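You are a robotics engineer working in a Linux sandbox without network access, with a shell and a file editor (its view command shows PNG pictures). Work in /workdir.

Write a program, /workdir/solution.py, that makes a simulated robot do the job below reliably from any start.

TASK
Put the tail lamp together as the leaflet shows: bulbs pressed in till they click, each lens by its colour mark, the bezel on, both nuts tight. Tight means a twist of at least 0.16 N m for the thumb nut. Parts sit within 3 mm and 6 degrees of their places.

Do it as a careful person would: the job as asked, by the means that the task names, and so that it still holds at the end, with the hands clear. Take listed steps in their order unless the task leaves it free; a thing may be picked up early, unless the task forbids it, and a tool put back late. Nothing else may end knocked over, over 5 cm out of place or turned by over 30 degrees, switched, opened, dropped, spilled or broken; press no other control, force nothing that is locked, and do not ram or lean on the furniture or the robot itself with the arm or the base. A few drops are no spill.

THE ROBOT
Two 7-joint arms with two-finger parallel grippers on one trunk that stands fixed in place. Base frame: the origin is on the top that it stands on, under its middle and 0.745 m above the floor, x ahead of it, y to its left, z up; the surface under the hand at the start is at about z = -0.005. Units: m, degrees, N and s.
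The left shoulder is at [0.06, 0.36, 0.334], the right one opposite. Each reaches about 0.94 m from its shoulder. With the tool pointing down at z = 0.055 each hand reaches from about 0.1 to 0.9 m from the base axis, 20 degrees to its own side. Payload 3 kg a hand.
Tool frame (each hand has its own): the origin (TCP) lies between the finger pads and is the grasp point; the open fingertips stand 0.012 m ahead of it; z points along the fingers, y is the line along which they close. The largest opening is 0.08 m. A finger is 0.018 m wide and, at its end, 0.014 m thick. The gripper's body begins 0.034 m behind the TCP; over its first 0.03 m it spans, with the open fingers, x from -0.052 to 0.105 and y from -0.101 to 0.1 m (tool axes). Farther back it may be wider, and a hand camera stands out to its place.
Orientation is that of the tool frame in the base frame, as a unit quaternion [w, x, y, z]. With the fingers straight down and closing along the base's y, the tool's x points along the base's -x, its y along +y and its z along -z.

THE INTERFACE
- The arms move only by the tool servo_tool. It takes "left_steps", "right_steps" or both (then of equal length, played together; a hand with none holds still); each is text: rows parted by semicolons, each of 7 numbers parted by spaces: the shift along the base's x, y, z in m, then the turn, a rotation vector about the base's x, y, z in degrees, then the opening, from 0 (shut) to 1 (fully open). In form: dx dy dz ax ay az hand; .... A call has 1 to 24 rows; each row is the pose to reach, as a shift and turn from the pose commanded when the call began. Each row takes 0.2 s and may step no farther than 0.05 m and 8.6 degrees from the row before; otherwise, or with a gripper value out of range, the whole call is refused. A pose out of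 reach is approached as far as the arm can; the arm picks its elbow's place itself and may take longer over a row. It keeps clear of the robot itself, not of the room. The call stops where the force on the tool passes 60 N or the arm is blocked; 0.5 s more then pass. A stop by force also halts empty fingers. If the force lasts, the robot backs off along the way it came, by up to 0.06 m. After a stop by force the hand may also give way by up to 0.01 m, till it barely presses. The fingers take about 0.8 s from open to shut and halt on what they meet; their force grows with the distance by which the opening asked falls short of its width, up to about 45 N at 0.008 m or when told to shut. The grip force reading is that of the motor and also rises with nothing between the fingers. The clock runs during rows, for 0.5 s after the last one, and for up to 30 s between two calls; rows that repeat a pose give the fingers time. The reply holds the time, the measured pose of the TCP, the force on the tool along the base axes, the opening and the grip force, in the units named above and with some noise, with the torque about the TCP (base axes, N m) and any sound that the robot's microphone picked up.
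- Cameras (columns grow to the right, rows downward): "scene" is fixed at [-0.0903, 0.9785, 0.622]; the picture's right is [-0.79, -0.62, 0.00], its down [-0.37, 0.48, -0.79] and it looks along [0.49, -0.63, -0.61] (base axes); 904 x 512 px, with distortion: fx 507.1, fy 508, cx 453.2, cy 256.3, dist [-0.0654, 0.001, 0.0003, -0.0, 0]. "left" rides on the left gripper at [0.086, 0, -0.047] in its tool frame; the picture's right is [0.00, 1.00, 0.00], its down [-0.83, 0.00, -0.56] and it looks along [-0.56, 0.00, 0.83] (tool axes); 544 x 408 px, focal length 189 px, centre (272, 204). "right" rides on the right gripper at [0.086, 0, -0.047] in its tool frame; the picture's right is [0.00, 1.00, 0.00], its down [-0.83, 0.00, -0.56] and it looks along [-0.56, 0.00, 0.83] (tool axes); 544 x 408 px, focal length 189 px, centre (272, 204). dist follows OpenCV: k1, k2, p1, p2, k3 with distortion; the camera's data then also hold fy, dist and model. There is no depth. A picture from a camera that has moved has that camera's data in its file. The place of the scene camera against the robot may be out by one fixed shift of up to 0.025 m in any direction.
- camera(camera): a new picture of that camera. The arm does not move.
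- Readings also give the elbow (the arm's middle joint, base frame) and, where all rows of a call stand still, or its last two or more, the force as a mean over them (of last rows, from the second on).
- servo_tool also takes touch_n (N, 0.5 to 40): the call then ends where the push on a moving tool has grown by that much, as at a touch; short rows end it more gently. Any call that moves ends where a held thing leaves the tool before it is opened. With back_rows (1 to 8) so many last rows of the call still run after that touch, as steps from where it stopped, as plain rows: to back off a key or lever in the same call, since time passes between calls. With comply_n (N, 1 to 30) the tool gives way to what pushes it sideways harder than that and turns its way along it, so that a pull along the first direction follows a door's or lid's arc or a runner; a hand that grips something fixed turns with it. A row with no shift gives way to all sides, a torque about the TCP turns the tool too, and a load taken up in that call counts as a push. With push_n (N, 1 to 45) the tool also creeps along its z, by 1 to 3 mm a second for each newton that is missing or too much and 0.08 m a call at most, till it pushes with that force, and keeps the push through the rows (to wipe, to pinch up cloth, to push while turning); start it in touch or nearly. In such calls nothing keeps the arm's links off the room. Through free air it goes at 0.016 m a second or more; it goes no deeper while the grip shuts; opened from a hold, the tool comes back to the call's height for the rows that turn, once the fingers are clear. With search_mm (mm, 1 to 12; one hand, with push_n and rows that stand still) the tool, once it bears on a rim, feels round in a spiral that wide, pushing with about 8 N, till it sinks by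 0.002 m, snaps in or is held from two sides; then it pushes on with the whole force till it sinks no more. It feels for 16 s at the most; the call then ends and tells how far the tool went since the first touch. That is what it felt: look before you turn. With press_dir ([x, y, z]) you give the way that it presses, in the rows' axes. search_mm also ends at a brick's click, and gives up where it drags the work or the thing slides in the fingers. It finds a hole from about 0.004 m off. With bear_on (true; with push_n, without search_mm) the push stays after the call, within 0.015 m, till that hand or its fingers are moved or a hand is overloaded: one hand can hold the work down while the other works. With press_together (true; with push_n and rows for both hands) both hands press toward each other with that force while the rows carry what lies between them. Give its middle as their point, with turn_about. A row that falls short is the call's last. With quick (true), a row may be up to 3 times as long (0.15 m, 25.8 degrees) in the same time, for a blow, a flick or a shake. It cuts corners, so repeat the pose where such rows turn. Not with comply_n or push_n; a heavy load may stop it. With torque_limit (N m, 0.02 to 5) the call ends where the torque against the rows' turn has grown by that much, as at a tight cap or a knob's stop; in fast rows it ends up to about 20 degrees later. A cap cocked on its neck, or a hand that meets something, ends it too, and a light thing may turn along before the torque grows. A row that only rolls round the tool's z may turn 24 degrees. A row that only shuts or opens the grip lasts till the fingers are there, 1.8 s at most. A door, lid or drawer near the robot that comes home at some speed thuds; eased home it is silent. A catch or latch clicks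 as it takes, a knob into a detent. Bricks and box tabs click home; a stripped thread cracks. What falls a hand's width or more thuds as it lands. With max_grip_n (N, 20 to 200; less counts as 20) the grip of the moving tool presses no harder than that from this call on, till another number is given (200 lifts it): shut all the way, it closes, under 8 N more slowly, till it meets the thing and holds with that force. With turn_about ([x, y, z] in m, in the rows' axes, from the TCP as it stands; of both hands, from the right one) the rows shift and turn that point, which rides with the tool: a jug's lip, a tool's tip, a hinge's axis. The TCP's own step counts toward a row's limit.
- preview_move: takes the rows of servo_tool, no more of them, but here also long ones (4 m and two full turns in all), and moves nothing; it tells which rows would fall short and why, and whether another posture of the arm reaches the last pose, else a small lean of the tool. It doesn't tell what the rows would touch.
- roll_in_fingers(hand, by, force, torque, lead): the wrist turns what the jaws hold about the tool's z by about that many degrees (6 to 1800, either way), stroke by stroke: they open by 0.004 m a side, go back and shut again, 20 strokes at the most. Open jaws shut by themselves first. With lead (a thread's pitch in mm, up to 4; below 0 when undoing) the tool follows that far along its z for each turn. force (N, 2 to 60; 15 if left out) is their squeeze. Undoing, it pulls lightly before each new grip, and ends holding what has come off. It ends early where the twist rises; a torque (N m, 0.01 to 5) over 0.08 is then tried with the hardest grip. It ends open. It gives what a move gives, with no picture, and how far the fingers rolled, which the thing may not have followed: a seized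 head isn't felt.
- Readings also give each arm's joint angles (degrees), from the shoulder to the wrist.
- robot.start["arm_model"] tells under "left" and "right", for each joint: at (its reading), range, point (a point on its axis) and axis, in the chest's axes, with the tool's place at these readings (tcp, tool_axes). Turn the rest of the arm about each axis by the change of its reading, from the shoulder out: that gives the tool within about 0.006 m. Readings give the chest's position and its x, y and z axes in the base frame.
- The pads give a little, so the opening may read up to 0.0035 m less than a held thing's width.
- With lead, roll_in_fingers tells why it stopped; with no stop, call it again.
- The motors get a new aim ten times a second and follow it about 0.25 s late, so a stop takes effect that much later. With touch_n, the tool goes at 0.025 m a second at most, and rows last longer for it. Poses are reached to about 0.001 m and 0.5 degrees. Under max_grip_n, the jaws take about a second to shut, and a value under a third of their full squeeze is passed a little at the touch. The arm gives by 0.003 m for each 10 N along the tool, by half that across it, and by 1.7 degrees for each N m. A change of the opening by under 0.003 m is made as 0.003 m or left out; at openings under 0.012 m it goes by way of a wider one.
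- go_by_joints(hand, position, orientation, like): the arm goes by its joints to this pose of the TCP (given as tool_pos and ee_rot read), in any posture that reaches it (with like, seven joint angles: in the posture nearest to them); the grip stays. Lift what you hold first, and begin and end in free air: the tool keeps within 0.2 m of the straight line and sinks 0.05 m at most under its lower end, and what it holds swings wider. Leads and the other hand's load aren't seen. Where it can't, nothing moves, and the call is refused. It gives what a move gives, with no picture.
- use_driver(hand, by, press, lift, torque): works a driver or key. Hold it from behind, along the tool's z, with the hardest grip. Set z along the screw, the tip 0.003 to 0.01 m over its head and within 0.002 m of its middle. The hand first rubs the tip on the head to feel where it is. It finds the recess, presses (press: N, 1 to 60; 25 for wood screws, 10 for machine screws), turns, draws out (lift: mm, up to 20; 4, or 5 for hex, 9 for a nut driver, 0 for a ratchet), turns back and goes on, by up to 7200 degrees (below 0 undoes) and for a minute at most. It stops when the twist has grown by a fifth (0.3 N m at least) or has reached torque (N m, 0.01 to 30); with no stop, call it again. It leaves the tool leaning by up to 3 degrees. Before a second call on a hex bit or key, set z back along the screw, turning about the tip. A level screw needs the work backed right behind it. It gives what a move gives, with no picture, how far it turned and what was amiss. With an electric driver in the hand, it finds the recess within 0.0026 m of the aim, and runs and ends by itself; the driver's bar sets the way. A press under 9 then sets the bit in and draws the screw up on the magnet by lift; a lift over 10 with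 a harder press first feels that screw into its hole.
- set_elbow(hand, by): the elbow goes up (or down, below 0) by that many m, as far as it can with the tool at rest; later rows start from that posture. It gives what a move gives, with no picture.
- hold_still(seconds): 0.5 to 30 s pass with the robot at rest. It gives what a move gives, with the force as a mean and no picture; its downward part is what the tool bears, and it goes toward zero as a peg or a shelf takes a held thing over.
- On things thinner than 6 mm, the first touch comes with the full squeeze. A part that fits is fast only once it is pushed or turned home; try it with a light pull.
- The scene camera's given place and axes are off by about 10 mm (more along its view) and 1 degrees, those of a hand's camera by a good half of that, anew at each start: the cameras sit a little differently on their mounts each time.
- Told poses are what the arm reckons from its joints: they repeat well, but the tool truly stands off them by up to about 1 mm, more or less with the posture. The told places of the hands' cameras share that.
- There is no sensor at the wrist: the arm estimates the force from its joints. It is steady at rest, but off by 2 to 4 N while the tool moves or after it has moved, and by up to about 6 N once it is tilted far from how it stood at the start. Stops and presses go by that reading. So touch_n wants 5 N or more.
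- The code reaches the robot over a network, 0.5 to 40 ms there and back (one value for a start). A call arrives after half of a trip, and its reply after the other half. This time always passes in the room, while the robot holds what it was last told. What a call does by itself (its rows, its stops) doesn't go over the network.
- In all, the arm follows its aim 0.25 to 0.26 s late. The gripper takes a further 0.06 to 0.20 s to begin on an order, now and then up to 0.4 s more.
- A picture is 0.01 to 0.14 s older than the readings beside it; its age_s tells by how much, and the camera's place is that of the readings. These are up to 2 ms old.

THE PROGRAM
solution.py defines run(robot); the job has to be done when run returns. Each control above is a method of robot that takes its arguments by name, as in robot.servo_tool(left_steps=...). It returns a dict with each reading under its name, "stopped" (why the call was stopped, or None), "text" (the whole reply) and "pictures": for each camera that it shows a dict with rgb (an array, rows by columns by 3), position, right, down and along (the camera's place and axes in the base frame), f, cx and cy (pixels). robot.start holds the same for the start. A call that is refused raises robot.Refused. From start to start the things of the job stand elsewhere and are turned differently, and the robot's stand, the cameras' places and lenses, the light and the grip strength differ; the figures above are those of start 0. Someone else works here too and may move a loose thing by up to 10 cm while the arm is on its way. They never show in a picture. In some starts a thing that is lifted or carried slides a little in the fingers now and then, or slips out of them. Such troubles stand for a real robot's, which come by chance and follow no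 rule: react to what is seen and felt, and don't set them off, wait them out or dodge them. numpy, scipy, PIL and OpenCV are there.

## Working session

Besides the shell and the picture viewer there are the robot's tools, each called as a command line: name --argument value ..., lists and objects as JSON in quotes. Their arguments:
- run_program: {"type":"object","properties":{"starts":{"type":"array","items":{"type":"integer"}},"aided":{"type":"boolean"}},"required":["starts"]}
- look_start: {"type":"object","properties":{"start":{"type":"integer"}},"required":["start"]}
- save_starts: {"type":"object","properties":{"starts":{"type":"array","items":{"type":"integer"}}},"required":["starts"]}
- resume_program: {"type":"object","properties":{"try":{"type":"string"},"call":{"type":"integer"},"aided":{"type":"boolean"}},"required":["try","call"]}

Start 0 reads:
time_s: 0.0
left_tool_pos: [0.3503, 0.5074, 0.3392]
left_ee_rot: [0.0, 0.0, 1.0, 0.0]
left_wrist_force: [0.0, 0.0, 0.0]
left_torque: [0.0, 0.0, 0.0]
left_finger_gap: 0.0801
left_finger_force: 0.0
left_joint angles: [-27.3, -41.4, 0.3, 155.2, 0.3, 66.2, -27.1]
left_elbow: [-0.0708, 0.292, 0.626]
right_tool_pos: [0.5582, 0.0429, 0.3071]
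right_ee_rot: [0.0, 0.0, 1.0, 0.0]
right_wrist_force: [0.0, 0.0, 0.0]
right_torque: [0.0, 0.0, 0.0]
right_finger_gap: 0.0801
right_finger_force: 0.1
right_joint angles: [35.4, 17.2, 4.0, 99.3, -1.4, 63.5, 39.8]
right_elbow: [0.1972, -0.2561, 0.6109]
chest position: [-0.0, -0.0, 0.3339]
chest axes: [[1.0, 0.0002, 0.0], [-0.0002, 1.0, 0.0], [0.0, 0.0, 1.0]]
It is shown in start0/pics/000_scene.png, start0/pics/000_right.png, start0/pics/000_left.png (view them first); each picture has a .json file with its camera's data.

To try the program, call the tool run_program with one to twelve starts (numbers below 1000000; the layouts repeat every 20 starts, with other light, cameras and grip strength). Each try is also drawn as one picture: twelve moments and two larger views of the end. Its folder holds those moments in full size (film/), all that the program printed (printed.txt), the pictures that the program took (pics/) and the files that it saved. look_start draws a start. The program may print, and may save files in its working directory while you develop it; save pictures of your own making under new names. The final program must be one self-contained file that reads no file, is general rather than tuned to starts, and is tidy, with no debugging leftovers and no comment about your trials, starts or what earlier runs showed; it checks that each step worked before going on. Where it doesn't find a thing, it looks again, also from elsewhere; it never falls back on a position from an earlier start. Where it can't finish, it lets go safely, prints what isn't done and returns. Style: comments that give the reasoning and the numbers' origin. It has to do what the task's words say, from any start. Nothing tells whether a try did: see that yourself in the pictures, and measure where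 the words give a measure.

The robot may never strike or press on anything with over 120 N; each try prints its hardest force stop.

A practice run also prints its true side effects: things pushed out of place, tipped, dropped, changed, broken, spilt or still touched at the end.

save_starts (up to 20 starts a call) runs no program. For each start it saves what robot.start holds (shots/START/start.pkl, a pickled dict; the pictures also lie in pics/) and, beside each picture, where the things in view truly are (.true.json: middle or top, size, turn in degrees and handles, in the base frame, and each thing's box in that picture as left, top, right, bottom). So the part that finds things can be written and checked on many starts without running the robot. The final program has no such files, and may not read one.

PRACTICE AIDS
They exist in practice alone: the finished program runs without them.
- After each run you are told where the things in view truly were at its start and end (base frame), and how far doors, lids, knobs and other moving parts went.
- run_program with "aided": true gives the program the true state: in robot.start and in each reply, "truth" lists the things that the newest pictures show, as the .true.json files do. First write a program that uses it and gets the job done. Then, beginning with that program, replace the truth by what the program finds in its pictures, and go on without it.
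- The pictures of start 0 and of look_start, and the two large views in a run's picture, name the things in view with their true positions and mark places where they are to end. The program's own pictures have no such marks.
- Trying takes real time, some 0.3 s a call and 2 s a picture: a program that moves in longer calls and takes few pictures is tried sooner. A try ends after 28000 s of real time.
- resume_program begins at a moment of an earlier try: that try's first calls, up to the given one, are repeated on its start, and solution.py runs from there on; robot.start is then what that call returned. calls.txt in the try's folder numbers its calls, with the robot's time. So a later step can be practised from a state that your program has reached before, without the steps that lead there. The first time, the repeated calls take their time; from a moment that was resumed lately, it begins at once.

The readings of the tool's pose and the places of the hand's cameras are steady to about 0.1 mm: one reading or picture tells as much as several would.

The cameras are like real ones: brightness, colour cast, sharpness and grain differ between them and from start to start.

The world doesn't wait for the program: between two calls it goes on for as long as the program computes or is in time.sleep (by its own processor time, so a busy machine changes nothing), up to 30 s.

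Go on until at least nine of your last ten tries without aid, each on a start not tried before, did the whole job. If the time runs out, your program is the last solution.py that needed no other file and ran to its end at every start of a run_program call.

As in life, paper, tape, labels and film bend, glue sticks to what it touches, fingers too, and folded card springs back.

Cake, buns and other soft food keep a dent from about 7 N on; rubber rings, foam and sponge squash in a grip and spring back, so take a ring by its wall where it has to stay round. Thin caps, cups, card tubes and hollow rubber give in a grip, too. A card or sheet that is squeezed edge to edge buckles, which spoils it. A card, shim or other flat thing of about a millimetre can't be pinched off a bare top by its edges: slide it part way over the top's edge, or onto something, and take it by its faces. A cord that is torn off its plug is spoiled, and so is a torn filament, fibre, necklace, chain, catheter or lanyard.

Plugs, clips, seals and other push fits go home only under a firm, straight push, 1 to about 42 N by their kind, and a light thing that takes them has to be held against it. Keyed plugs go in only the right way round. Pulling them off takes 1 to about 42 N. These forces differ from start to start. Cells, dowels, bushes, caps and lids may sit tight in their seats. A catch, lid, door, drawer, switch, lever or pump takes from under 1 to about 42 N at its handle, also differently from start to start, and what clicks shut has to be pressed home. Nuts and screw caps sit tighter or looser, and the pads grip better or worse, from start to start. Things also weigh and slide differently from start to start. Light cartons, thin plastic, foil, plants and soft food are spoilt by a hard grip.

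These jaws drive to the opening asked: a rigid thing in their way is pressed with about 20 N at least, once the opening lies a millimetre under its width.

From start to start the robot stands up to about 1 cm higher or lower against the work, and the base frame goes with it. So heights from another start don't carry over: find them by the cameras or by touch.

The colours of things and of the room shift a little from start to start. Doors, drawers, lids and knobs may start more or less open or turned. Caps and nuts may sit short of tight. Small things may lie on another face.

```bash
cd /workdir; ls -laR . | head -50; cat start0/pics/*.json; nproc; free -g; python3 -c "import cv2, scipy, numpy; print(cv2.__version__, scipy.__version__, numpy.__version__)"
```

```text
.:
total 16
drwxr-xr-x  4 agent agent 4096 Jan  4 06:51 .
drwxr-xr-x 22 root  root  4096 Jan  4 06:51 ..
drwxr-xr-x  2 agent agent 4096 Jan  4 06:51 pics
drwxr-xr-x  3 agent agent 4096 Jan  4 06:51 start0

./pics:
total 8
drwxr-xr-x 2 agent agent 4096 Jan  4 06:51 .
drwxr-xr-x 4 agent agent 4096 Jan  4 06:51 ..

./start0:
total 12
drwxr-xr-x 3 agent agent 4096 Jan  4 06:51 .
drwxr-xr-x 4 agent agent 4096 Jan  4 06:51 ..
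drwxr-xr-x 2 agent agent 4096 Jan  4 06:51 pics

./start0/pics:
total 1532
drwxr-xr-x 2 agent agent   4096 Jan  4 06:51 .
drwxr-xr-x 3 agent agent   4096 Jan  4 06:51 ..
-rw-r--r-- 1 agent agent    195 Jan  1  1970 000_left.json
-rw-r--r-- 1 agent agent 396777 Jan  1  1970 000_left.png
-rw-r--r-- 1 agent agent    197 Jan  1  1970 000_right.json
-rw-r--r-- 1 agent agent 355094 Jan  1  1970 000_right.png
-rw-r--r-- 1 agent agent    274 Jan  1  1970 000_scene.json
-rw-r--r-- 1 agent agent 791952 Jan  1  1970 000_scene.png
{"position": [0.2642, 0.5082, 0.3859], "right": [-0.0008, 1.0, -0.0012], "down": [0.8264, 0.0012, 0.563], "along": [0.563, -0.0005, -0.8264], "f": 188.7, "cx": 272.0, "cy": 204.0, "age_s": 0.033}{"position": [0.4719, 0.0436, 0.3549], "right": [-0.0022, 1.0, -0.0017], "down": [0.8263, 0.0027, 0.5632], "along": [0.5632, -0.0001, -0.8263], "f": 188.7, "cx": 272.0, "cy": 204.0, "age_s": 0.038}{"position": [-0.0903, 0.9785, 0.622], "right": [-0.7882, -0.6155, 0.0], "down": [-0.3743, 0.4793, -0.7939], "along": [0.4886, -0.6257, -0.6081], "f": 507.1, "cx": 453.2, "cy": 256.3, "fy": 508.0, "dist": [-0.0654, 0.001, 0.0003, -0.0, 0], "model": "radial", "age_s": 0.102}2
               total        used        free      shared  buff/cache   available
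Mem:               3           0           3           0           0           3
Swap:              0           0           0
4.12.0 1.16.1 2.3.5
```

View /workdir/start0/pics/000_scene.png

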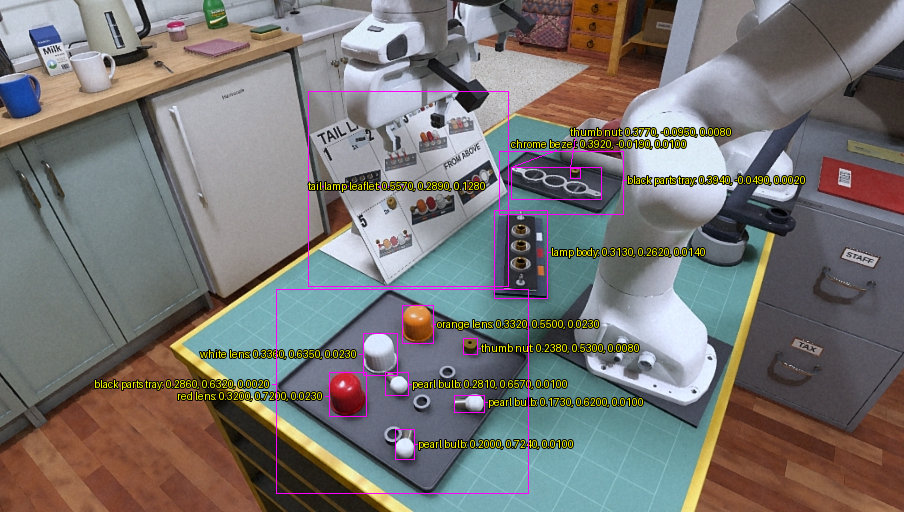

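View /workdir/start0/pics/000_right.png

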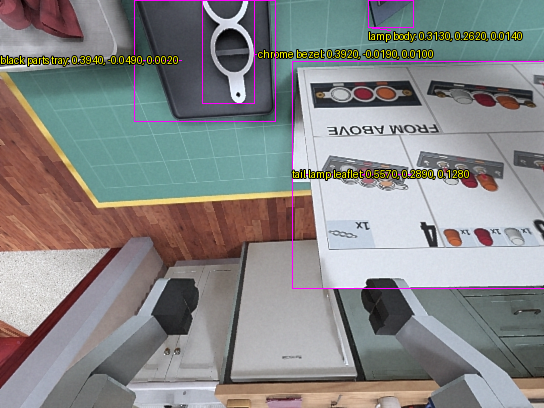

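View /workdir/start0/pics/000_left.png

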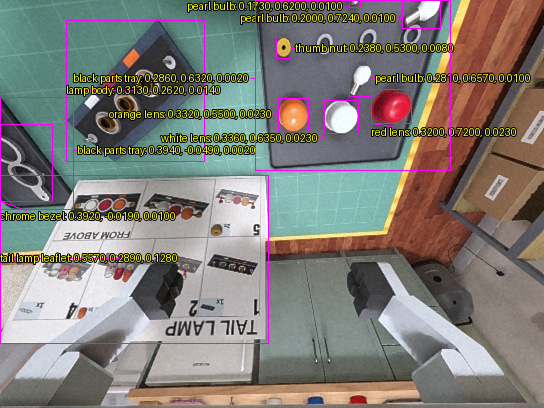

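save_starts --starts '[0,1,2,3,4,5,6,7,8,9,10,11,12,13,14,15,16,17,18,19]'

```text
shots/0: start.pkl, pics/000_scene.true.json, pics/000_right.true.json, pics/000_left.true.json
shots/1: start.pkl, pics/000_scene.true.json, pics/000_right.true.json, pics/000_left.true.json
shots/2: start.pkl, pics/000_scene.true.json, pics/000_right.true.json, pics/000_left.true.json
shots/3: start.pkl, pics/000_scene.true.json, pics/000_right.true.json, pics/000_left.true.json
shots/4: start.pkl, pics/000_scene.true.json, pics/000_right.true.json, pics/000_left.true.json
shots/5: start.pkl, pics/000_scene.true.json, pics/000_right.true.json, pics/000_left.true.json
shots/6: start.pkl, pics/000_scene.true.json, pics/000_right.true.json, pics/000_left.true.json
shots/7: start.pkl, pics/000_scene.true.json, pics/000_right.true.json, pics/000_left.true.json
shots/8: start.pkl, pics/000_scene.true.json, pics/000_right.true.json, pics/000_left.true.json
shots/9: start.pkl, pics/000_scene.true.json, pics/000_right.true.json, pics/000_left.true.json
shots/10: start.pkl, pics/000_scene.true.json, pics/000_right.true.json, pics/000_left.true.json
shots/11: start.pkl, pics/000_scene.true.json, pics/000_right.true.json, pics/000_left.true.json
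shots/12: start.pkl, pics/000_scene.true.json, pics/000_right.true.json, pics/000_left.true.json
shots/13: start.pkl, pics/000_scene.true.json, pics/000_right.true.json, pics/000_left.true.json
shots/14: start.pkl, pics/000_scene.true.json, pics/000_right.true.json, pics/000_left.true.json
shots/15: start.pkl, pics/000_scene.true.json, pics/000_right.true.json, pics/000_left.true.json
shots/16: start.pkl, pics/000_scene.true.json, pics/000_right.true.json, pics/000_left.true.json
shots/17: start.pkl, pics/000_scene.true.json, pics/000_right.true.json, pics/000_left.true.json
shots/18: start.pkl, pics/000_scene.true.json, pics/000_right.true.json, pics/000_left.true.json
shots/19: start.pkl, pics/000_scene.true.json, pics/000_right.true.json, pics/000_left.true.json
```

look_start --start 1

```text
time_s: 0.0
left_tool_pos: [0.0684, 0.7797, 0.2875]
left_ee_rot: [0.0, -0.001, 1.0, 0.0]
left_wrist_force: [0.0, 0.0, 0.0]
left_torque: [0.0, 0.0, 0.0]
left_finger_gap: 0.08
left_finger_force: 0.0
left_joint angles: [-87.2, -19.0, -1.6, 145.9, -0.7, 53.0, -88.3]
left_elbow: [0.056, 0.336, 0.66]
right_tool_pos: [0.5357, 0.0169, 0.2397]
right_ee_rot: [-0.001, -0.001, 1.0, 0.0]
right_wrist_force: [0.0, 0.0, 0.0]
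right_torque: [0.0, 0.0, 0.0]
right_finger_gap: 0.08
right_finger_force: 0.1
right_joint angles: [35.3, 15.7, 3.2, 112.0, -1.1, 52.4, 39.0]
right_elbow: [0.192, -0.2611, 0.6162]
chest position: [-0.0, -0.0001, 0.334]
chest axes: [[1.0, 0.0003, 0.0], [-0.0003, 1.0, 0.0], [0.0, 0.0, 1.0]]
pictures: runs/002_start1/pics/000_scene.png, runs/002_start1/pics/000_right.png, runs/002_start1/pics/000_left.png
```

```bash
cd /workdir; ls . shots/0 shots/0/pics runs; cat shots/0/pics/000_scene.true.json; echo; python3 -c "
import pickle
d=pickle.load(open('shots/0/start.pkl','rb'))
for k,v in d.items():
    if k!='pictures': print(k,repr(v))
print({k:{a:(b if a!='rgb' else b.shape) for a,b in v.items()} for k,v in d['pictures'].items()})
"
```

```text
.:
pics
runs
shots
start0

runs:
002_start1

shots/0:
pics
start.pkl

shots/0/pics:
000_left.json
000_left.png
000_left.true.json
000_right.json
000_right.png
000_right.true.json
000_scene.json
000_scene.png
000_scene.true.json
{"time_s": 0.0, "things": [{"name": "lamp body", "centre": [0.313, 0.262, 0.014], "size": [0.256, 0.096, 0.038], "yaw": -58.0, "tilt": 0, "foot_top_z": [-0.005, 0.033], "box": [494, 210, 547, 298]}, {"name": "orange lens", "centre": [0.332, 0.55, 0.023], "size": [0.052, 0.052, 0.048], "yaw": -86.0, "tilt": 0, "foot_top_z": [-0.001, 0.047], "box": [402, 305, 433, 343]}, {"name": "red lens", "centre": [0.32, 0.72, 0.023], "size": [0.052, 0.052, 0.048], "yaw": -86.0, "tilt": 0, "foot_top_z": [-0.001, 0.047], "box": [329, 372, 366, 416]}, {"name": "white lens", "centre": [0.336, 0.635, 0.023], "size": [0.052, 0.052, 0.048], "yaw": -86.0, "tilt": 0, "foot_top_z": [-0.001, 0.047], "box": [363, 333, 397, 375]}, {"name": "chrome bezel", "centre": [0.392, -0.019, 0.01], "size": [0.238, 0.059, 0.008], "yaw": 3.0, "tilt":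 0, "foot_top_z": [0.006, 0.014], "box": [511, 167, 601, 199]}, {"name": "pearl bulb", "centre": [0.2, 0.724, 0.01], "size": [0.025, 0.025, 0.041], "yaw": -59.0, "tilt": 78, "foot_top_z": [-0.006, 0.027], "box": [395, 429, 414, 459]}, {"name": "pearl bulb", "centre": [0.281, 0.657, 0.01], "size": [0.025, 0.025, 0.041], "yaw": -15.0, "tilt": 78, "foot_top_z": [-0.006, 0.027], "box": [385, 372, 408, 395]}, {"name": "pearl bulb", "centre": [0.173, 0.62, 0.01], "size": [0.025, 0.025, 0.041], "yaw": 32.0, "tilt": 78, "foot_top_z": [-0.006, 0.027], "box": [454, 395, 484, 412]}, {"name": "thumb nut", "centre": [0.238, 0.53, 0.008], "size": [0.024, 0.024, 0.018], "yaw": -86.0, "tilt": 0, "foot_top_z": [-0.001, 0.017], "box": [463, 338, 477, 354]}, {"name": "thumb nut", "centre": [0.377, -0.095, 0.008], "size": [0.024, 0.024, 0.018], "yaw": -87.0, "tilt": 0, "foot_top_z": [-0.001, 0.017], "box": [570, 168, 580, 178]}, {"name": "tail lamp leaflet", "centre": [0.557, 0.289, 0.128], "size": [0.42, 0.193, 0.265], "yaw": -89.0, "tilt": 0, "foot_top_z": [-0.005, 0.26], "box": [308, 91, 508, 286]}, {"name": "black parts tray", "centre": [0.394, -0.049, 0.002], "size": [0.17, 0.28, 0.014], "yaw": -87.0, "tilt": 0, "foot_top_z": [-0.005, 0.009], "box": [499, 151, 623, 214]}, {"name": "black parts tray", "centre": [0.286, 0.632, 0.002], "size": [0.27, 0.29, 0.014], "yaw": -86.0, "tilt": 0, "foot_top_z": [-0.005, 0.009], "box": [276, 289, 528, 493]}]}
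stopped None
text 'time_s: 0.0\nleft_tool_pos: [0.3503, 0.5074, 0.3392]\nleft_ee_rot: [0.0, 0.0, 1.0, 0.0]\nleft_wrist_force: [0.0, 0.0, 0.0]\nleft_torque: [0.0, 0.0, 0.0]\nleft_finger_gap: 0.0801\nleft_finger_force: 0.0\nleft_joint angles: [-27.3, -41.4, 0.3, 155.2, 0.3, 66.2, -27.1]\nleft_elbow: [-0.0708, 0.292, 0.626]\nright_tool_pos: [0.5582, 0.0429, 0.3071]\nright_ee_rot: [0.0, 0.0, 1.0, 0.0]\nright_wrist_force: [0.0, 0.0, 0.0]\nright_torque: [0.0, 0.0, 0.0]\nright_finger_gap: 0.0801\nright_finger_force: 0.1\nright_joint angles: [35.4, 17.2, 4.0, 99.3, -1.4, 63.5, 39.8]\nright_elbow: [0.1972, -0.2561, 0.6109]\nchest position: [-0.0, -0.0, 0.3339]\nchest axes: [[1.0, 0.0002, 0.0], [-0.0002, 1.0, 0.0], [0.0, 0.0, 1.0]]'
time_s 0.0
left_tool_pos [0.3503, 0.5074, 0.3392]
left_ee_rot [0.0, 0.0, 1.0, 0.0]
left_wrist_force [0.0, 0.0, 0.0]
left_torque [0.0, 0.0, 0.0]
left_finger_gap 0.0801
left_finger_force 0.0
left_joint angles [-27.3, -41.4, 0.3, 155.2, 0.3, 66.2, -27.1]
left_elbow [-0.0708, 0.292, 0.626]
right_tool_pos [0.5582, 0.0429, 0.3071]
right_ee_rot [0.0, 0.0, 1.0, 0.0]
right_wrist_force [0.0, 0.0, 0.0]
right_torque [0.0, 0.0, 0.0]
right_finger_gap 0.0801
right_finger_force 0.1
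right_joint angles [35.4, 17.2, 4.0, 99.3, -1.4, 63.5, 39.8]
right_elbow [0.1972, -0.2561, 0.6109]
chest position [-0.0, -0.0, 0.3339]
chest axes [[1.0, 0.0002, 0.0], [-0.0002, 1.0, 0.0], [0.0, 0.0, 1.0]]
arm_model {'left': {'at': [-27.25, -41.39, 0.34, 155.17, 0.25, 66.2, -27.15], 'range': [[-164.0, 164.0], [-99.0, 99.0], [-164.0, 164.0], [6.0, 174.0], [-164.0, 164.0], [-33.0, 179.0], [-209.0, 119.0]], 'point': [[0.06, 0.36, 0.0], [0.06, 0.36, 0.0], [-0.1257, 0.2643, 0.2371], [-0.0705, 0.2922, 0.2917], [0.2721, 0.4671, 0.2123], [0.2721, 0.4671, 0.2123], [0.3505, 0.5072, 0.1053]], 'axis': [[0.0, 0.0, -1.0], [-0.4579, 0.889, 0.0], [0.5878, 0.3027, -0.7503], [-0.4539, 0.891, 0.0039], [-0.8146, -0.4168, 0.4033], [-0.4555, 0.8902, -0.0001], [-0.0003, 0.0, 1.0]], 'slides': [False, False, False, False, False, False, False], 'tcp': [0.3505, 0.5072, 0.0053], 'tool_axes': [[-1.0, 0.0008, -0.0003], [0.0008, 1.0, 0.0], [0.0003, 0.0, -1.0]]}, 'right': {'at': [35.37, 17.24, 4.03, 99.3, -1.36, 63.48, 39.79], 'range': [[-164.0, 164.0], [-99.0, 99.0], [-164.0, 164.0], [6.0, 174.0], [-164.0, 164.0], [-33.0, 179.0], [-209.0, 119.0]], 'point': [[0.06, -0.36, 0.0], [0.06, -0.36, 0.0], [0.1364, -0.3058, 0.3018], [0.1971, -0.2556, 0.2775], [0.4906, -0.0134, 0.18], [0.4906, -0.0134, 0.18], [0.5582, 0.0429, 0.073]], 'axis': [[0.0, 0.0, 1.0], [-0.5788, 0.8155, 0.0], [0.2416, 0.1715, 0.9551], [-0.6322, 0.7746, 0.0208], [0.6875, 0.5731, -0.4461], [-0.6405, 0.768, -0.0004], [0.0006, 0.0, -1.0]], 'slides': [False, False, False, False, False, False, False], 'tcp': [0.5583, 0.0429, -0.027], 'tool_axes': [[-1.0, -0.0006, -0.0006], [-0.0006, 1.0, 0.0], [0.0006, 0.0, -1.0]]}}
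{'scene': {'position': array([-0.0903,  0.9785,  0.622 ]), 'right': array([-0.7882, -0.6155,  0.    ]), 'down': array([-0.3743,  0.4793, -0.7939]), 'along': array([ 0.4886, -0.6257, -0.6081]), 'f': 507.1, 'cx': 453.2, 'cy': 256.3, 'fy': 508.0, 'dist': array([-0.0654,  0.001 ,  0.0003, -0.    ,  0.    ]), 'model': 'radial', 'age_s': 0.102, 'rgb': (512, 904, 3)}, 'right': {'position': array([0.4719, 0.0436, 0.3549]), 'right': array([-0.0022,  1.    , -0.0017]), 'down': array([0.8263, 0.0027, 0.5632]), 'along': array([ 5.632e-01, -1.000e-04, -8.263e-01]), 'f': 188.7, 'cx': 272.0, 'cy': 204.0, 'age_s': 0.038, 'rgb': (408, 544, 3)}, 'left': {'position': array([0.2642, 0.5082, 0.3859]), 'right': array([-8.0e-04,  1.0e+00, -1.2e-03]), 'down': array([0.8264, 0.0012, 0.563 ]), 'along': array([ 5.630e-01, -5.000e-04, -8.264e-01]), 'f': 188.7, 'cx': 272.0, 'cy': 204.0, 'age_s': 0.033, 'rgb': (408, 544, 3)}}
```

View /workdir/runs/002_start1/pics/000_scene.png

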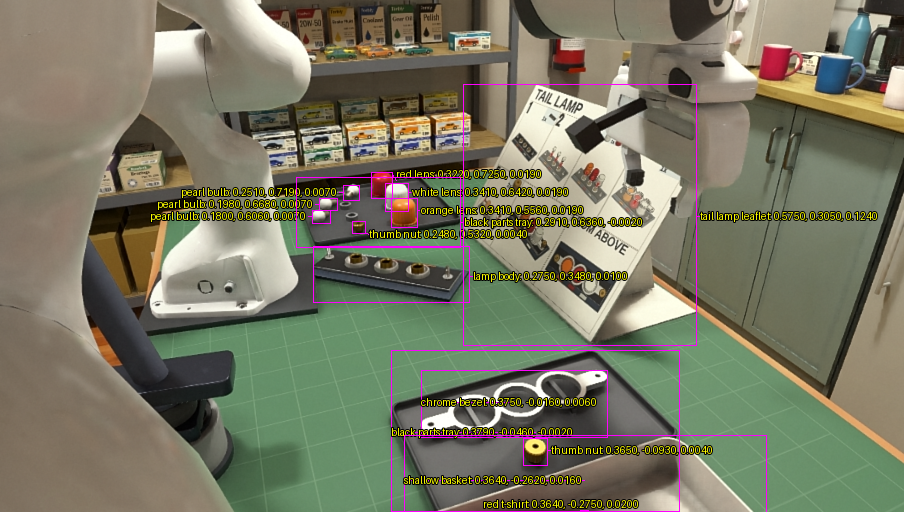

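```bash
cd /workdir; mkdir -p dev; cat > dev/tab.py <<'E'
import json,pickle,numpy as np,cv2
for s in range(20):
    d=pickle.load(open(f'shots/{s}/start.pkl','rb'))
    th={}
    for c in ['scene','left','right']:
        for t in json.load(open(f'shots/{s}/pics/000_{c}.true.json'))['things']:
            th[(t['name'],tuple(t['centre']))]=t
    print('== ',s,'L',d['left_tool_pos'],d['left_ee_rot'],'R',d['right_tool_pos'],d['right_ee_rot'],'cam',d['pictures']['scene']['position'],d['pictures']['left']['f'],d['pictures']['right']['f'])
    for k in sorted(th):
        t=th[k]; print('  ',t['name'],t['centre'],t['size'] if t['name'] not in('pearl bulb','thumb nut','orange lens','red lens') else '',t['yaw'],t['tilt'],t['foot_top_z'] if t['name'] in ('lamp body',) else '',{a:b for a,b in t.items() if a not in ('name','centre','size','yaw','tilt','foot_top_z','box')} or '')
ims=[cv2.resize(pickle.load(open(f'shots/{s}/start.pkl','rb'))['pictures']['scene']['rgb'],(602,341),interpolation=cv2.INTER_AREA) for s in range(20)]
for s,i in enumerate(ims): cv2.putText(i,str(s),(5,25),0,1,(255,255,0),2)
ims.append(ims[0]*0)
cv2.imwrite('dev/sheetA.png',np.vstack([np.hstack(ims[r*3:r*3+3]) for r in range(0,4)])[...,::-1])
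cv2.imwrite('dev/sheetB.png',np.vstack([np.hstack(ims[r*3:r*3+3]) for r in range(4,7)])[...,::-1])
E
python3 dev/tab.py > dev/tab.txt; head -70 dev/tab.txt; for k in == 'lamp body' leaflet bezel; do grep "$k" dev/tab.txt; done
```

```text
==  0 L [0.3503, 0.5074, 0.3392] [0.0, 0.0, 1.0, 0.0] R [0.5582, 0.0429, 0.3071] [0.0, 0.0, 1.0, 0.0] cam [-0.0903  0.9785  0.622 ] 188.7 188.7
   black parts tray [0.286, 0.632, 0.002] [0.27, 0.29, 0.014] -86.0 0  
   black parts tray [0.394, -0.049, 0.002] [0.17, 0.28, 0.014] -87.0 0  
   chrome bezel [0.392, -0.019, 0.01] [0.238, 0.059, 0.008] 3.0 0  
   lamp body [0.313, 0.262, 0.014] [0.256, 0.096, 0.038] -58.0 0 [-0.005, 0.033] 
   orange lens [0.332, 0.55, 0.023]  -86.0 0  
   pearl bulb [0.173, 0.62, 0.01]  32.0 78  
   pearl bulb [0.2, 0.724, 0.01]  -59.0 78  
   pearl bulb [0.281, 0.657, 0.01]  -15.0 78  
   red lens [0.32, 0.72, 0.023]  -86.0 0  
   tail lamp leaflet [0.557, 0.289, 0.128] [0.42, 0.193, 0.265] -89.0 0  
   thumb nut [0.238, 0.53, 0.008]  -86.0 0  
   thumb nut [0.377, -0.095, 0.008]  -87.0 0  
   white lens [0.336, 0.635, 0.023] [0.052, 0.052, 0.048] -86.0 0  
==  1 L [0.0684, 0.7797, 0.2875] [0.0, -0.001, 1.0, 0.0] R [0.5357, 0.0169, 0.2397] [-0.001, -0.001, 1.0, 0.0] cam [ 0.1835 -0.5136  0.4703] 188.7 188.7
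   black parts tray [0.291, 0.636, -0.002] [0.27, 0.29, 0.014] -83.0 0  
   black parts tray [0.379, -0.046, -0.002] [0.17, 0.28, 0.014] -82.0 0  
   chrome bezel [0.375, -0.016, 0.006] [0.238, 0.059, 0.008] 8.0 0  
   lamp body [0.275, 0.348, 0.01] [0.256, 0.096, 0.038] 146.0 0 [-0.009, 0.029] 
   orange lens [0.341, 0.556, 0.019]  -83.0 0  
   pearl bulb [0.18, 0.606, 0.007]  54.0 78  
   pearl bulb [0.198, 0.668, 0.007]  43.0 78  
   pearl bulb [0.251, 0.719, 0.007]  -129.0 78  
   red lens [0.322, 0.725, 0.019]  -83.0 0  
==  0 L [0.3503, 0.5074, 0.3392] [0.0, 0.0, 1.0, 0.0] R [0.5582, 0.0429, 0.3071] [0.0, 0.0, 1.0, 0.0] cam [-0.0903  0.9785  0.622 ] 188.7 188.7
==  1 L [0.0684, 0.7797, 0.2875] [0.0, -0.001, 1.0, 0.0] R [0.5357, 0.0169, 0.2397] [-0.001, -0.001, 1.0, 0.0] cam [ 0.1835 -0.5136  0.4703] 188.7 188.7
   lamp body [0.313, 0.262, 0.014] [0.256, 0.096, 0.038] -58.0 0 [-0.005, 0.033] 
   lamp body [0.275, 0.348, 0.01] [0.256, 0.096, 0.038] 146.0 0 [-0.009, 0.029] 
   tail lamp leaflet [0.557, 0.289, 0.128] [0.42, 0.193, 0.265] -89.0 0  
   chrome bezel [0.392, -0.019, 0.01] [0.238, 0.059, 0.008] 3.0 0  
   chrome bezel [0.375, -0.016, 0.006] [0.238, 0.059, 0.008] 8.0 0  Traceback (most recent call last):
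  File "/workdir/dev/tab.py", line 10, in <module>
    t=th[k]; print('  ',t['name'],t['centre'],t['size'] if t['name'] not in('pearl bulb','thumb nut','orange lens','red lens') else '',t['yaw'],t['tilt'],t['foot_top_z'] if t['name'] in ('lamp body',) else '',{a:b for a,b in t.items() if a not in ('name','centre','size','yaw','tilt','foot_top_z','box')} or '')
                                              ~^^^^^^^^
KeyError: 'size'
```

View /workdir/dev/sheetA.png

```text
The path /workdir/dev/sheetA.png does not exist. Please provide a valid path.
```

View /workdir/dev/sheetB.png

```text
The path /workdir/dev/sheetB.png does not exist. Please provide a valid path.
```

```bash
cd /workdir; sed -i "s/t\['size'\] if/t.get('size') if/; s/t\['yaw'\],t\['tilt'\]/t.get('yaw'),t.get('tilt')/" dev/tab.py; python3 dev/tab.py > dev/tab.txt; for k in == 'lamp body' leaflet bezel; do grep "$k" dev/tab.txt; done; grep -v -E "==|lamp|bezel|lens|bulb|nut|parts tray" dev/tab.txt | cut -c1-150
```

```text
==  0 L [0.3503, 0.5074, 0.3392] [0.0, 0.0, 1.0, 0.0] R [0.5582, 0.0429, 0.3071] [0.0, 0.0, 1.0, 0.0] cam [-0.0903  0.9785  0.622 ] 188.7 188.7
==  1 L [0.0684, 0.7797, 0.2875] [0.0, -0.001, 1.0, 0.0] R [0.5357, 0.0169, 0.2397] [-0.001, -0.001, 1.0, 0.0] cam [ 0.1835 -0.5136  0.4703] 188.7 188.7
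==  2 L [0.3058, 0.4596, 0.3188] [0.002, -0.002, 1.0, -0.001] R [0.4853, 0.0026, 0.3367] [0.0, 0.0, 1.0, 0.0] cam [-0.0826 -0.3284  0.6938] 188.7 188.7
==  3 L [0.0684, 0.7797, 0.3038] [0.0, 0.0, 1.0, 0.0] R [0.5888, 0.0629, 0.3384] [0.0, 0.0, 1.0, 0.001] cam [-0.284   1.0629  0.3436] 188.7 188.7
==  4 L [0.4084, 0.5541, 0.2545] [0.0, 0.0, 1.0, 0.0] R [0.5527, 0.0893, 0.3333] [-0.001, 0.0, 1.0, 0.0] cam [-0.0794  0.6408  0.8005] 188.7 188.7
==  5 L [0.3226, 0.4725, 0.3424] [0.001, 0.0, 1.0, 0.0] R [0.6015, 0.0447, 0.328] [0.0, 0.0, 1.0, 0.0] cam [-0.046  -0.1406  0.848 ] 188.7 188.7
==  6 L [0.3663, 0.5156, 0.2612] [0.0, 0.0, 1.0, 0.0] R [0.4849, 0.0057, 0.2561] [0.0, 0.0, 1.0, 0.0] cam [-0.1273 -0.2886  0.8048] 188.7 188.7
==  7 L [0.391, 0.5019, 0.291] [0.0, 0.001, 1.0, 0.001] R [0.6941, -0.3598, 0.2404] [0.0, 0.0, 1.0, 0.0] cam [-0.0337  0.8537  0.6356] 188.7 188.7
==  8 L [0.3333, 0.4847, 0.3154] [0.0, 0.0, 1.0, -0.001] R [0.5557, 0.0691, 0.3157] [0.0, 0.001, 1.0, 0.0] cam [-0.1191  0.7368  0.8126] 188.7 188.7
==  9 L [0.0688, 0.7801, 0.2415] [0.0, 0.0, 1.0, 0.0] R [0.555, 0.0721, 0.3282] [0.0, 0.0, 1.0, 0.0] cam [-1.1998  1.3724  1.3791] 188.7 188.7
==  10 L [0.3508, 0.4609, 0.3034] [0.0, 0.0, 1.0, 0.0] R [0.5339, 0.0132, 0.3185] [0.0, -0.001, 1.0, 0.0] cam [-0.2062  1.2391  0.7655] 188.7 188.7
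==  11 L [0.476, 0.4925, 0.3347] [0.0, 0.0, 1.0, 0.0] R [0.4838, 0.0351, 0.2462] [0.0, 0.0, 1.0, 0.0] cam [ 0.082  -0.659   0.5036] 188.7 188.7
==  12 L [0.0682, 0.7797, 0.2611] [0.0, 0.0, 1.0, 0.0] R [0.556, 0.0628, 0.3303] [0.0, 0.0, 1.0, 0.0] cam [-0.0937  0.043   0.8557] 188.7 188.7
==  13 L [0.0693, 0.7801, 0.2964] [0.0, 0.001, 1.0, 0.0] R [0.6085, 0.046, 0.3012] [0.0, 0.0, 1.0, 0.001] cam [ 0.1983 -0.4969  0.44  ] 188.7 188.7
==  14 L [0.3813, 0.5534, 0.2378] [0.0, 0.0, 1.0, 0.0] R [0.6945, -0.3599, 0.241] [0.0, 0.0, 1.0, 0.0] cam [ 0.0393 -0.3606  0.9628] 188.7 188.7
==  15 L [0.0685, 0.7797, 0.3305] [0.0, 0.0, 1.0, 0.0] R [0.6113, 0.025, 0.3148] [0.0, 0.0, 1.0, 0.0] cam [ 0.2232 -0.4847  0.4782] 188.7 188.7
==  16 L [0.3647, 0.4928, 0.2729] [0.0, 0.0, 1.0, 0.0] R [0.5081, 0.0918, 0.2973] [0.0, -0.001, 1.0, 0.0] cam [-0.1677 -0.2657  0.725 ] 188.7 188.7
==  17 L [0.0684, 0.7798, 0.2794] [0.0, 0.0, 1.0, 0.0] R [0.5498, 0.1042, 0.3101] [0.0, 0.0, 1.0, 0.0] cam [-0.3885  0.9159  0.4028] 188.7 188.7
==  18 L [0.3378, 0.5138, 0.2351] [0.0, 0.0, 1.0, 0.0] R [0.6944, -0.3602, 0.2407] [0.0, 0.0, 1.0, 0.0] cam [-0.11    0.7847  1.2906] 188.7 188.7
==  19 L [0.4063, 0.5612, 0.2878] [0.0, 0.0, 1.0, 0.0] R [0.6949, -0.3599, 0.2408] [0.001, 0.0, 1.0, 0.0] cam [-0.177   1.1609  0.8552] 188.7 188.7
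   lamp body [0.313, 0.262, 0.014] [0.256, 0.096, 0.038] -58.0 0 [-0.005, 0.033] 
   lamp body [0.275, 0.348, 0.01] [0.256, 0.096, 0.038] 146.0 0 [-0.009, 0.029] 
   lamp body [0.316, 0.247, 0.015] [0.256, 0.096, 0.038] 159.0 0 [-0.004, 0.034] 
   lamp body [0.35, 0.276, 0.017] [0.256, 0.096, 0.038] -81.0 0 [-0.002, 0.036] 
   lamp body [0.323, 0.175, 0.012] [0.256, 0.096, 0.038] 51.0 0 [-0.007, 0.031] 
   lamp body [0.328, 0.159, 0.014] [0.256, 0.096, 0.038] -135.0 0 [-0.005, 0.033] 
   lamp body [0.304, 0.14, 0.014] [0.256, 0.096, 0.038] 46.0 0 [-0.005, 0.033] 
   lamp body [0.311, 0.12, 0.015] [0.256, 0.096, 0.038] 166.0 0 [-0.004, 0.034] 
   lamp body [0.29, 0.356, 0.01] [0.256, 0.096, 0.038] 153.0 0 [-0.009, 0.029] 
   lamp body [0.312, 0.223, 0.015] [0.256, 0.096, 0.038] 44.0 0 [-0.004, 0.034] 
   lamp body [0.404, 0.291, 0.01] [0.256, 0.096, 0.038] -73.0 0 [-0.009, 0.029] 
   lamp body [0.283, 0.148, 0.018] [0.256, 0.096, 0.038] 22.0 0 [-0.001, 0.037] 
   lamp body [0.29, 0.156, 0.018] [0.256, 0.096, 0.038] -138.0 0 [-0.001, 0.037] 
   lamp body [0.309, 0.364, 0.012] [0.256, 0.096, 0.038] -171.0 0 [-0.007, 0.031] 
   lamp body [0.362, 0.235, 0.014] [0.256, 0.096, 0.038] -78.0 0 [-0.005, 0.033] 
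   lamp body [0.308, 0.305, 0.012] [0.256, 0.096, 0.038] 118.0 0 [-0.007, 0.031] 
   lamp body [0.405, 0.245, 0.014] [0.256, 0.096, 0.038] 109.0 0 [-0.005, 0.033] 
   lamp body [0.295, 0.29, 0.014] [0.256, 0.096, 0.038] 155.0 0 [-0.005, 0.033] 
   lamp body [0.312, 0.223, 0.011] [0.256, 0.096, 0.038] 112.0 0 [-0.008, 0.03] 
   lamp body [0.324, 0.169, 0.011] [0.256, 0.096, 0.038] -129.0 0 [-0.008, 0.03] 
   tail lamp leaflet [0.557, 0.289, 0.128] [0.42, 0.193, 0.265] -89.0 0  
   tail lamp leaflet [0.575, 0.305, 0.124] [0.42, 0.193, 0.265] -81.0 0  
   tail lamp leaflet [0.571, 0.201, 0.128] [0.42, 0.193, 0.265] -84.0 0  
   tail lamp leaflet [0.582, 0.24, 0.131] [0.42, 0.193, 0.265] -83.0 0  
   tail lamp leaflet [0.603, 0.068, 0.125] [0.42, 0.193, 0.265] -90.0 0  
   tail lamp leaflet [0.637, 0.154, 0.128] [0.42, 0.193, 0.265] -94.0 0  
   tail lamp leaflet [0.61, 0.1, 0.127] [0.42, 0.193, 0.265] -88.0 0  
   tail lamp leaflet [0.616, 0.037, 0.128] [0.42, 0.193, 0.265] -101.0 0  
   tail lamp leaflet [0.579, 0.293, 0.123] [0.42, 0.193, 0.265] -87.0 0  
   tail lamp leaflet [0.577, 0.242, 0.129] [0.42, 0.193, 0.265] -80.0 0  
   tail lamp leaflet [0.612, 0.219, 0.123] [0.42, 0.193, 0.265] -92.0 0  
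   tail lamp leaflet [0.586, 0.053, 0.132] [0.42, 0.193, 0.265] -85.0 0  
   tail lamp leaflet [0.568, 0.21, 0.131] [0.42, 0.193, 0.265] -84.0 0  
   tail lamp leaflet [0.568, 0.337, 0.126] [0.42, 0.193, 0.265] -80.0 0  
   tail lamp leaflet [0.574, 0.344, 0.126] [0.42, 0.193, 0.265] -81.0 0  
   tail lamp leaflet [0.632, 0.177, 0.128] [0.42, 0.193, 0.265] -94.0 0  
   tail lamp leaflet [0.577, 0.306, 0.128] [0.42, 0.193, 0.265] -83.0 0  
   tail lamp leaflet [0.606, 0.203, 0.124] [0.42, 0.193, 0.265] -92.0 0  
   chrome bezel [0.392, -0.019, 0.01] [0.238, 0.059, 0.008] 3.0 0  
   chrome bezel [0.375, -0.016, 0.006] [0.238, 0.059, 0.008] 8.0 0  
   chrome bezel [0.329, -0.051, 0.011] [0.238, 0.059, 0.008] 4.0 0  
   chrome bezel [0.437, -0.078, 0.013] [0.238, 0.059, 0.008] 4.0 0  
   chrome bezel [0.336, -0.155, 0.008] [0.238, 0.059, 0.008] 1.0 0  
   chrome bezel [0.343, -0.086, 0.01] [0.238, 0.059, 0.008] -2.0 0  
   chrome bezel [0.334, -0.17, 0.01] [0.238, 0.059, 0.008] -18.0 0  
   chrome bezel [0.308, -0.194, 0.011] [0.238, 0.059, 0.008] -4.0 0  
   chrome bezel [0.339, -0.023, 0.006] [0.238, 0.059, 0.008] 6.0 0  
   chrome bezel [0.323, -0.033, 0.011] [0.238, 0.059, 0.008] 11.0 0  
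   chrome bezel [0.37, -0.069, 0.006] [0.238, 0.059, 0.008] 2.0 0  
   chrome bezel [0.329, -0.208, 0.014] [0.238, 0.059, 0.008] 2.0 0  
   chrome bezel [0.337, -0.109, 0.014] [0.238, 0.059, 0.008] 2.0 0  
   chrome bezel [0.32, 0.001, 0.008] [0.238, 0.059, 0.008] 18.0 0  
   chrome bezel [0.382, -0.107, 0.01] [0.238, 0.059, 0.008] 1.0 0  
   chrome bezel [0.35, 0.014, 0.008] [0.238, 0.059, 0.008] 17.0 0  
   chrome bezel [0.35, -0.097, 0.01] [0.238, 0.059, 0.008] -3.0 0  
   chrome bezel [0.408, -0.004, 0.01] [0.238, 0.059, 0.008] 5.0 0  
   chrome bezel [0.38, -0.081, 0.007] [0.238, 0.059, 0.008] -3.0 0  
   chrome bezel [0.362, -0.181, 0.007] [0.238, 0.059, 0.008] -10.0 0  
   red t-shirt [0.364, -0.275, 0.02] None None None  {'corners': [[0.473, -0.209, -0.001], [0.263, -0.171, -0.003], [0.259, -0.306, -0.003], [0.451, -
   shallow basket [0.364, -0.262, 0.016] [0.29, 0.215, 0.05] 7.0 0  
   picking tray [0.188, 0.616, -0.144] [0.2, 0.2, 0.012] -83.0 0  
   red t-shirt [0.307, -0.351, 0.021] None None None  {'corners': [[0.425, -0.302, 0.0], [0.222, -0.234, -0.003], [0.199, -0.367, -0.003], [0.383, -0.
```

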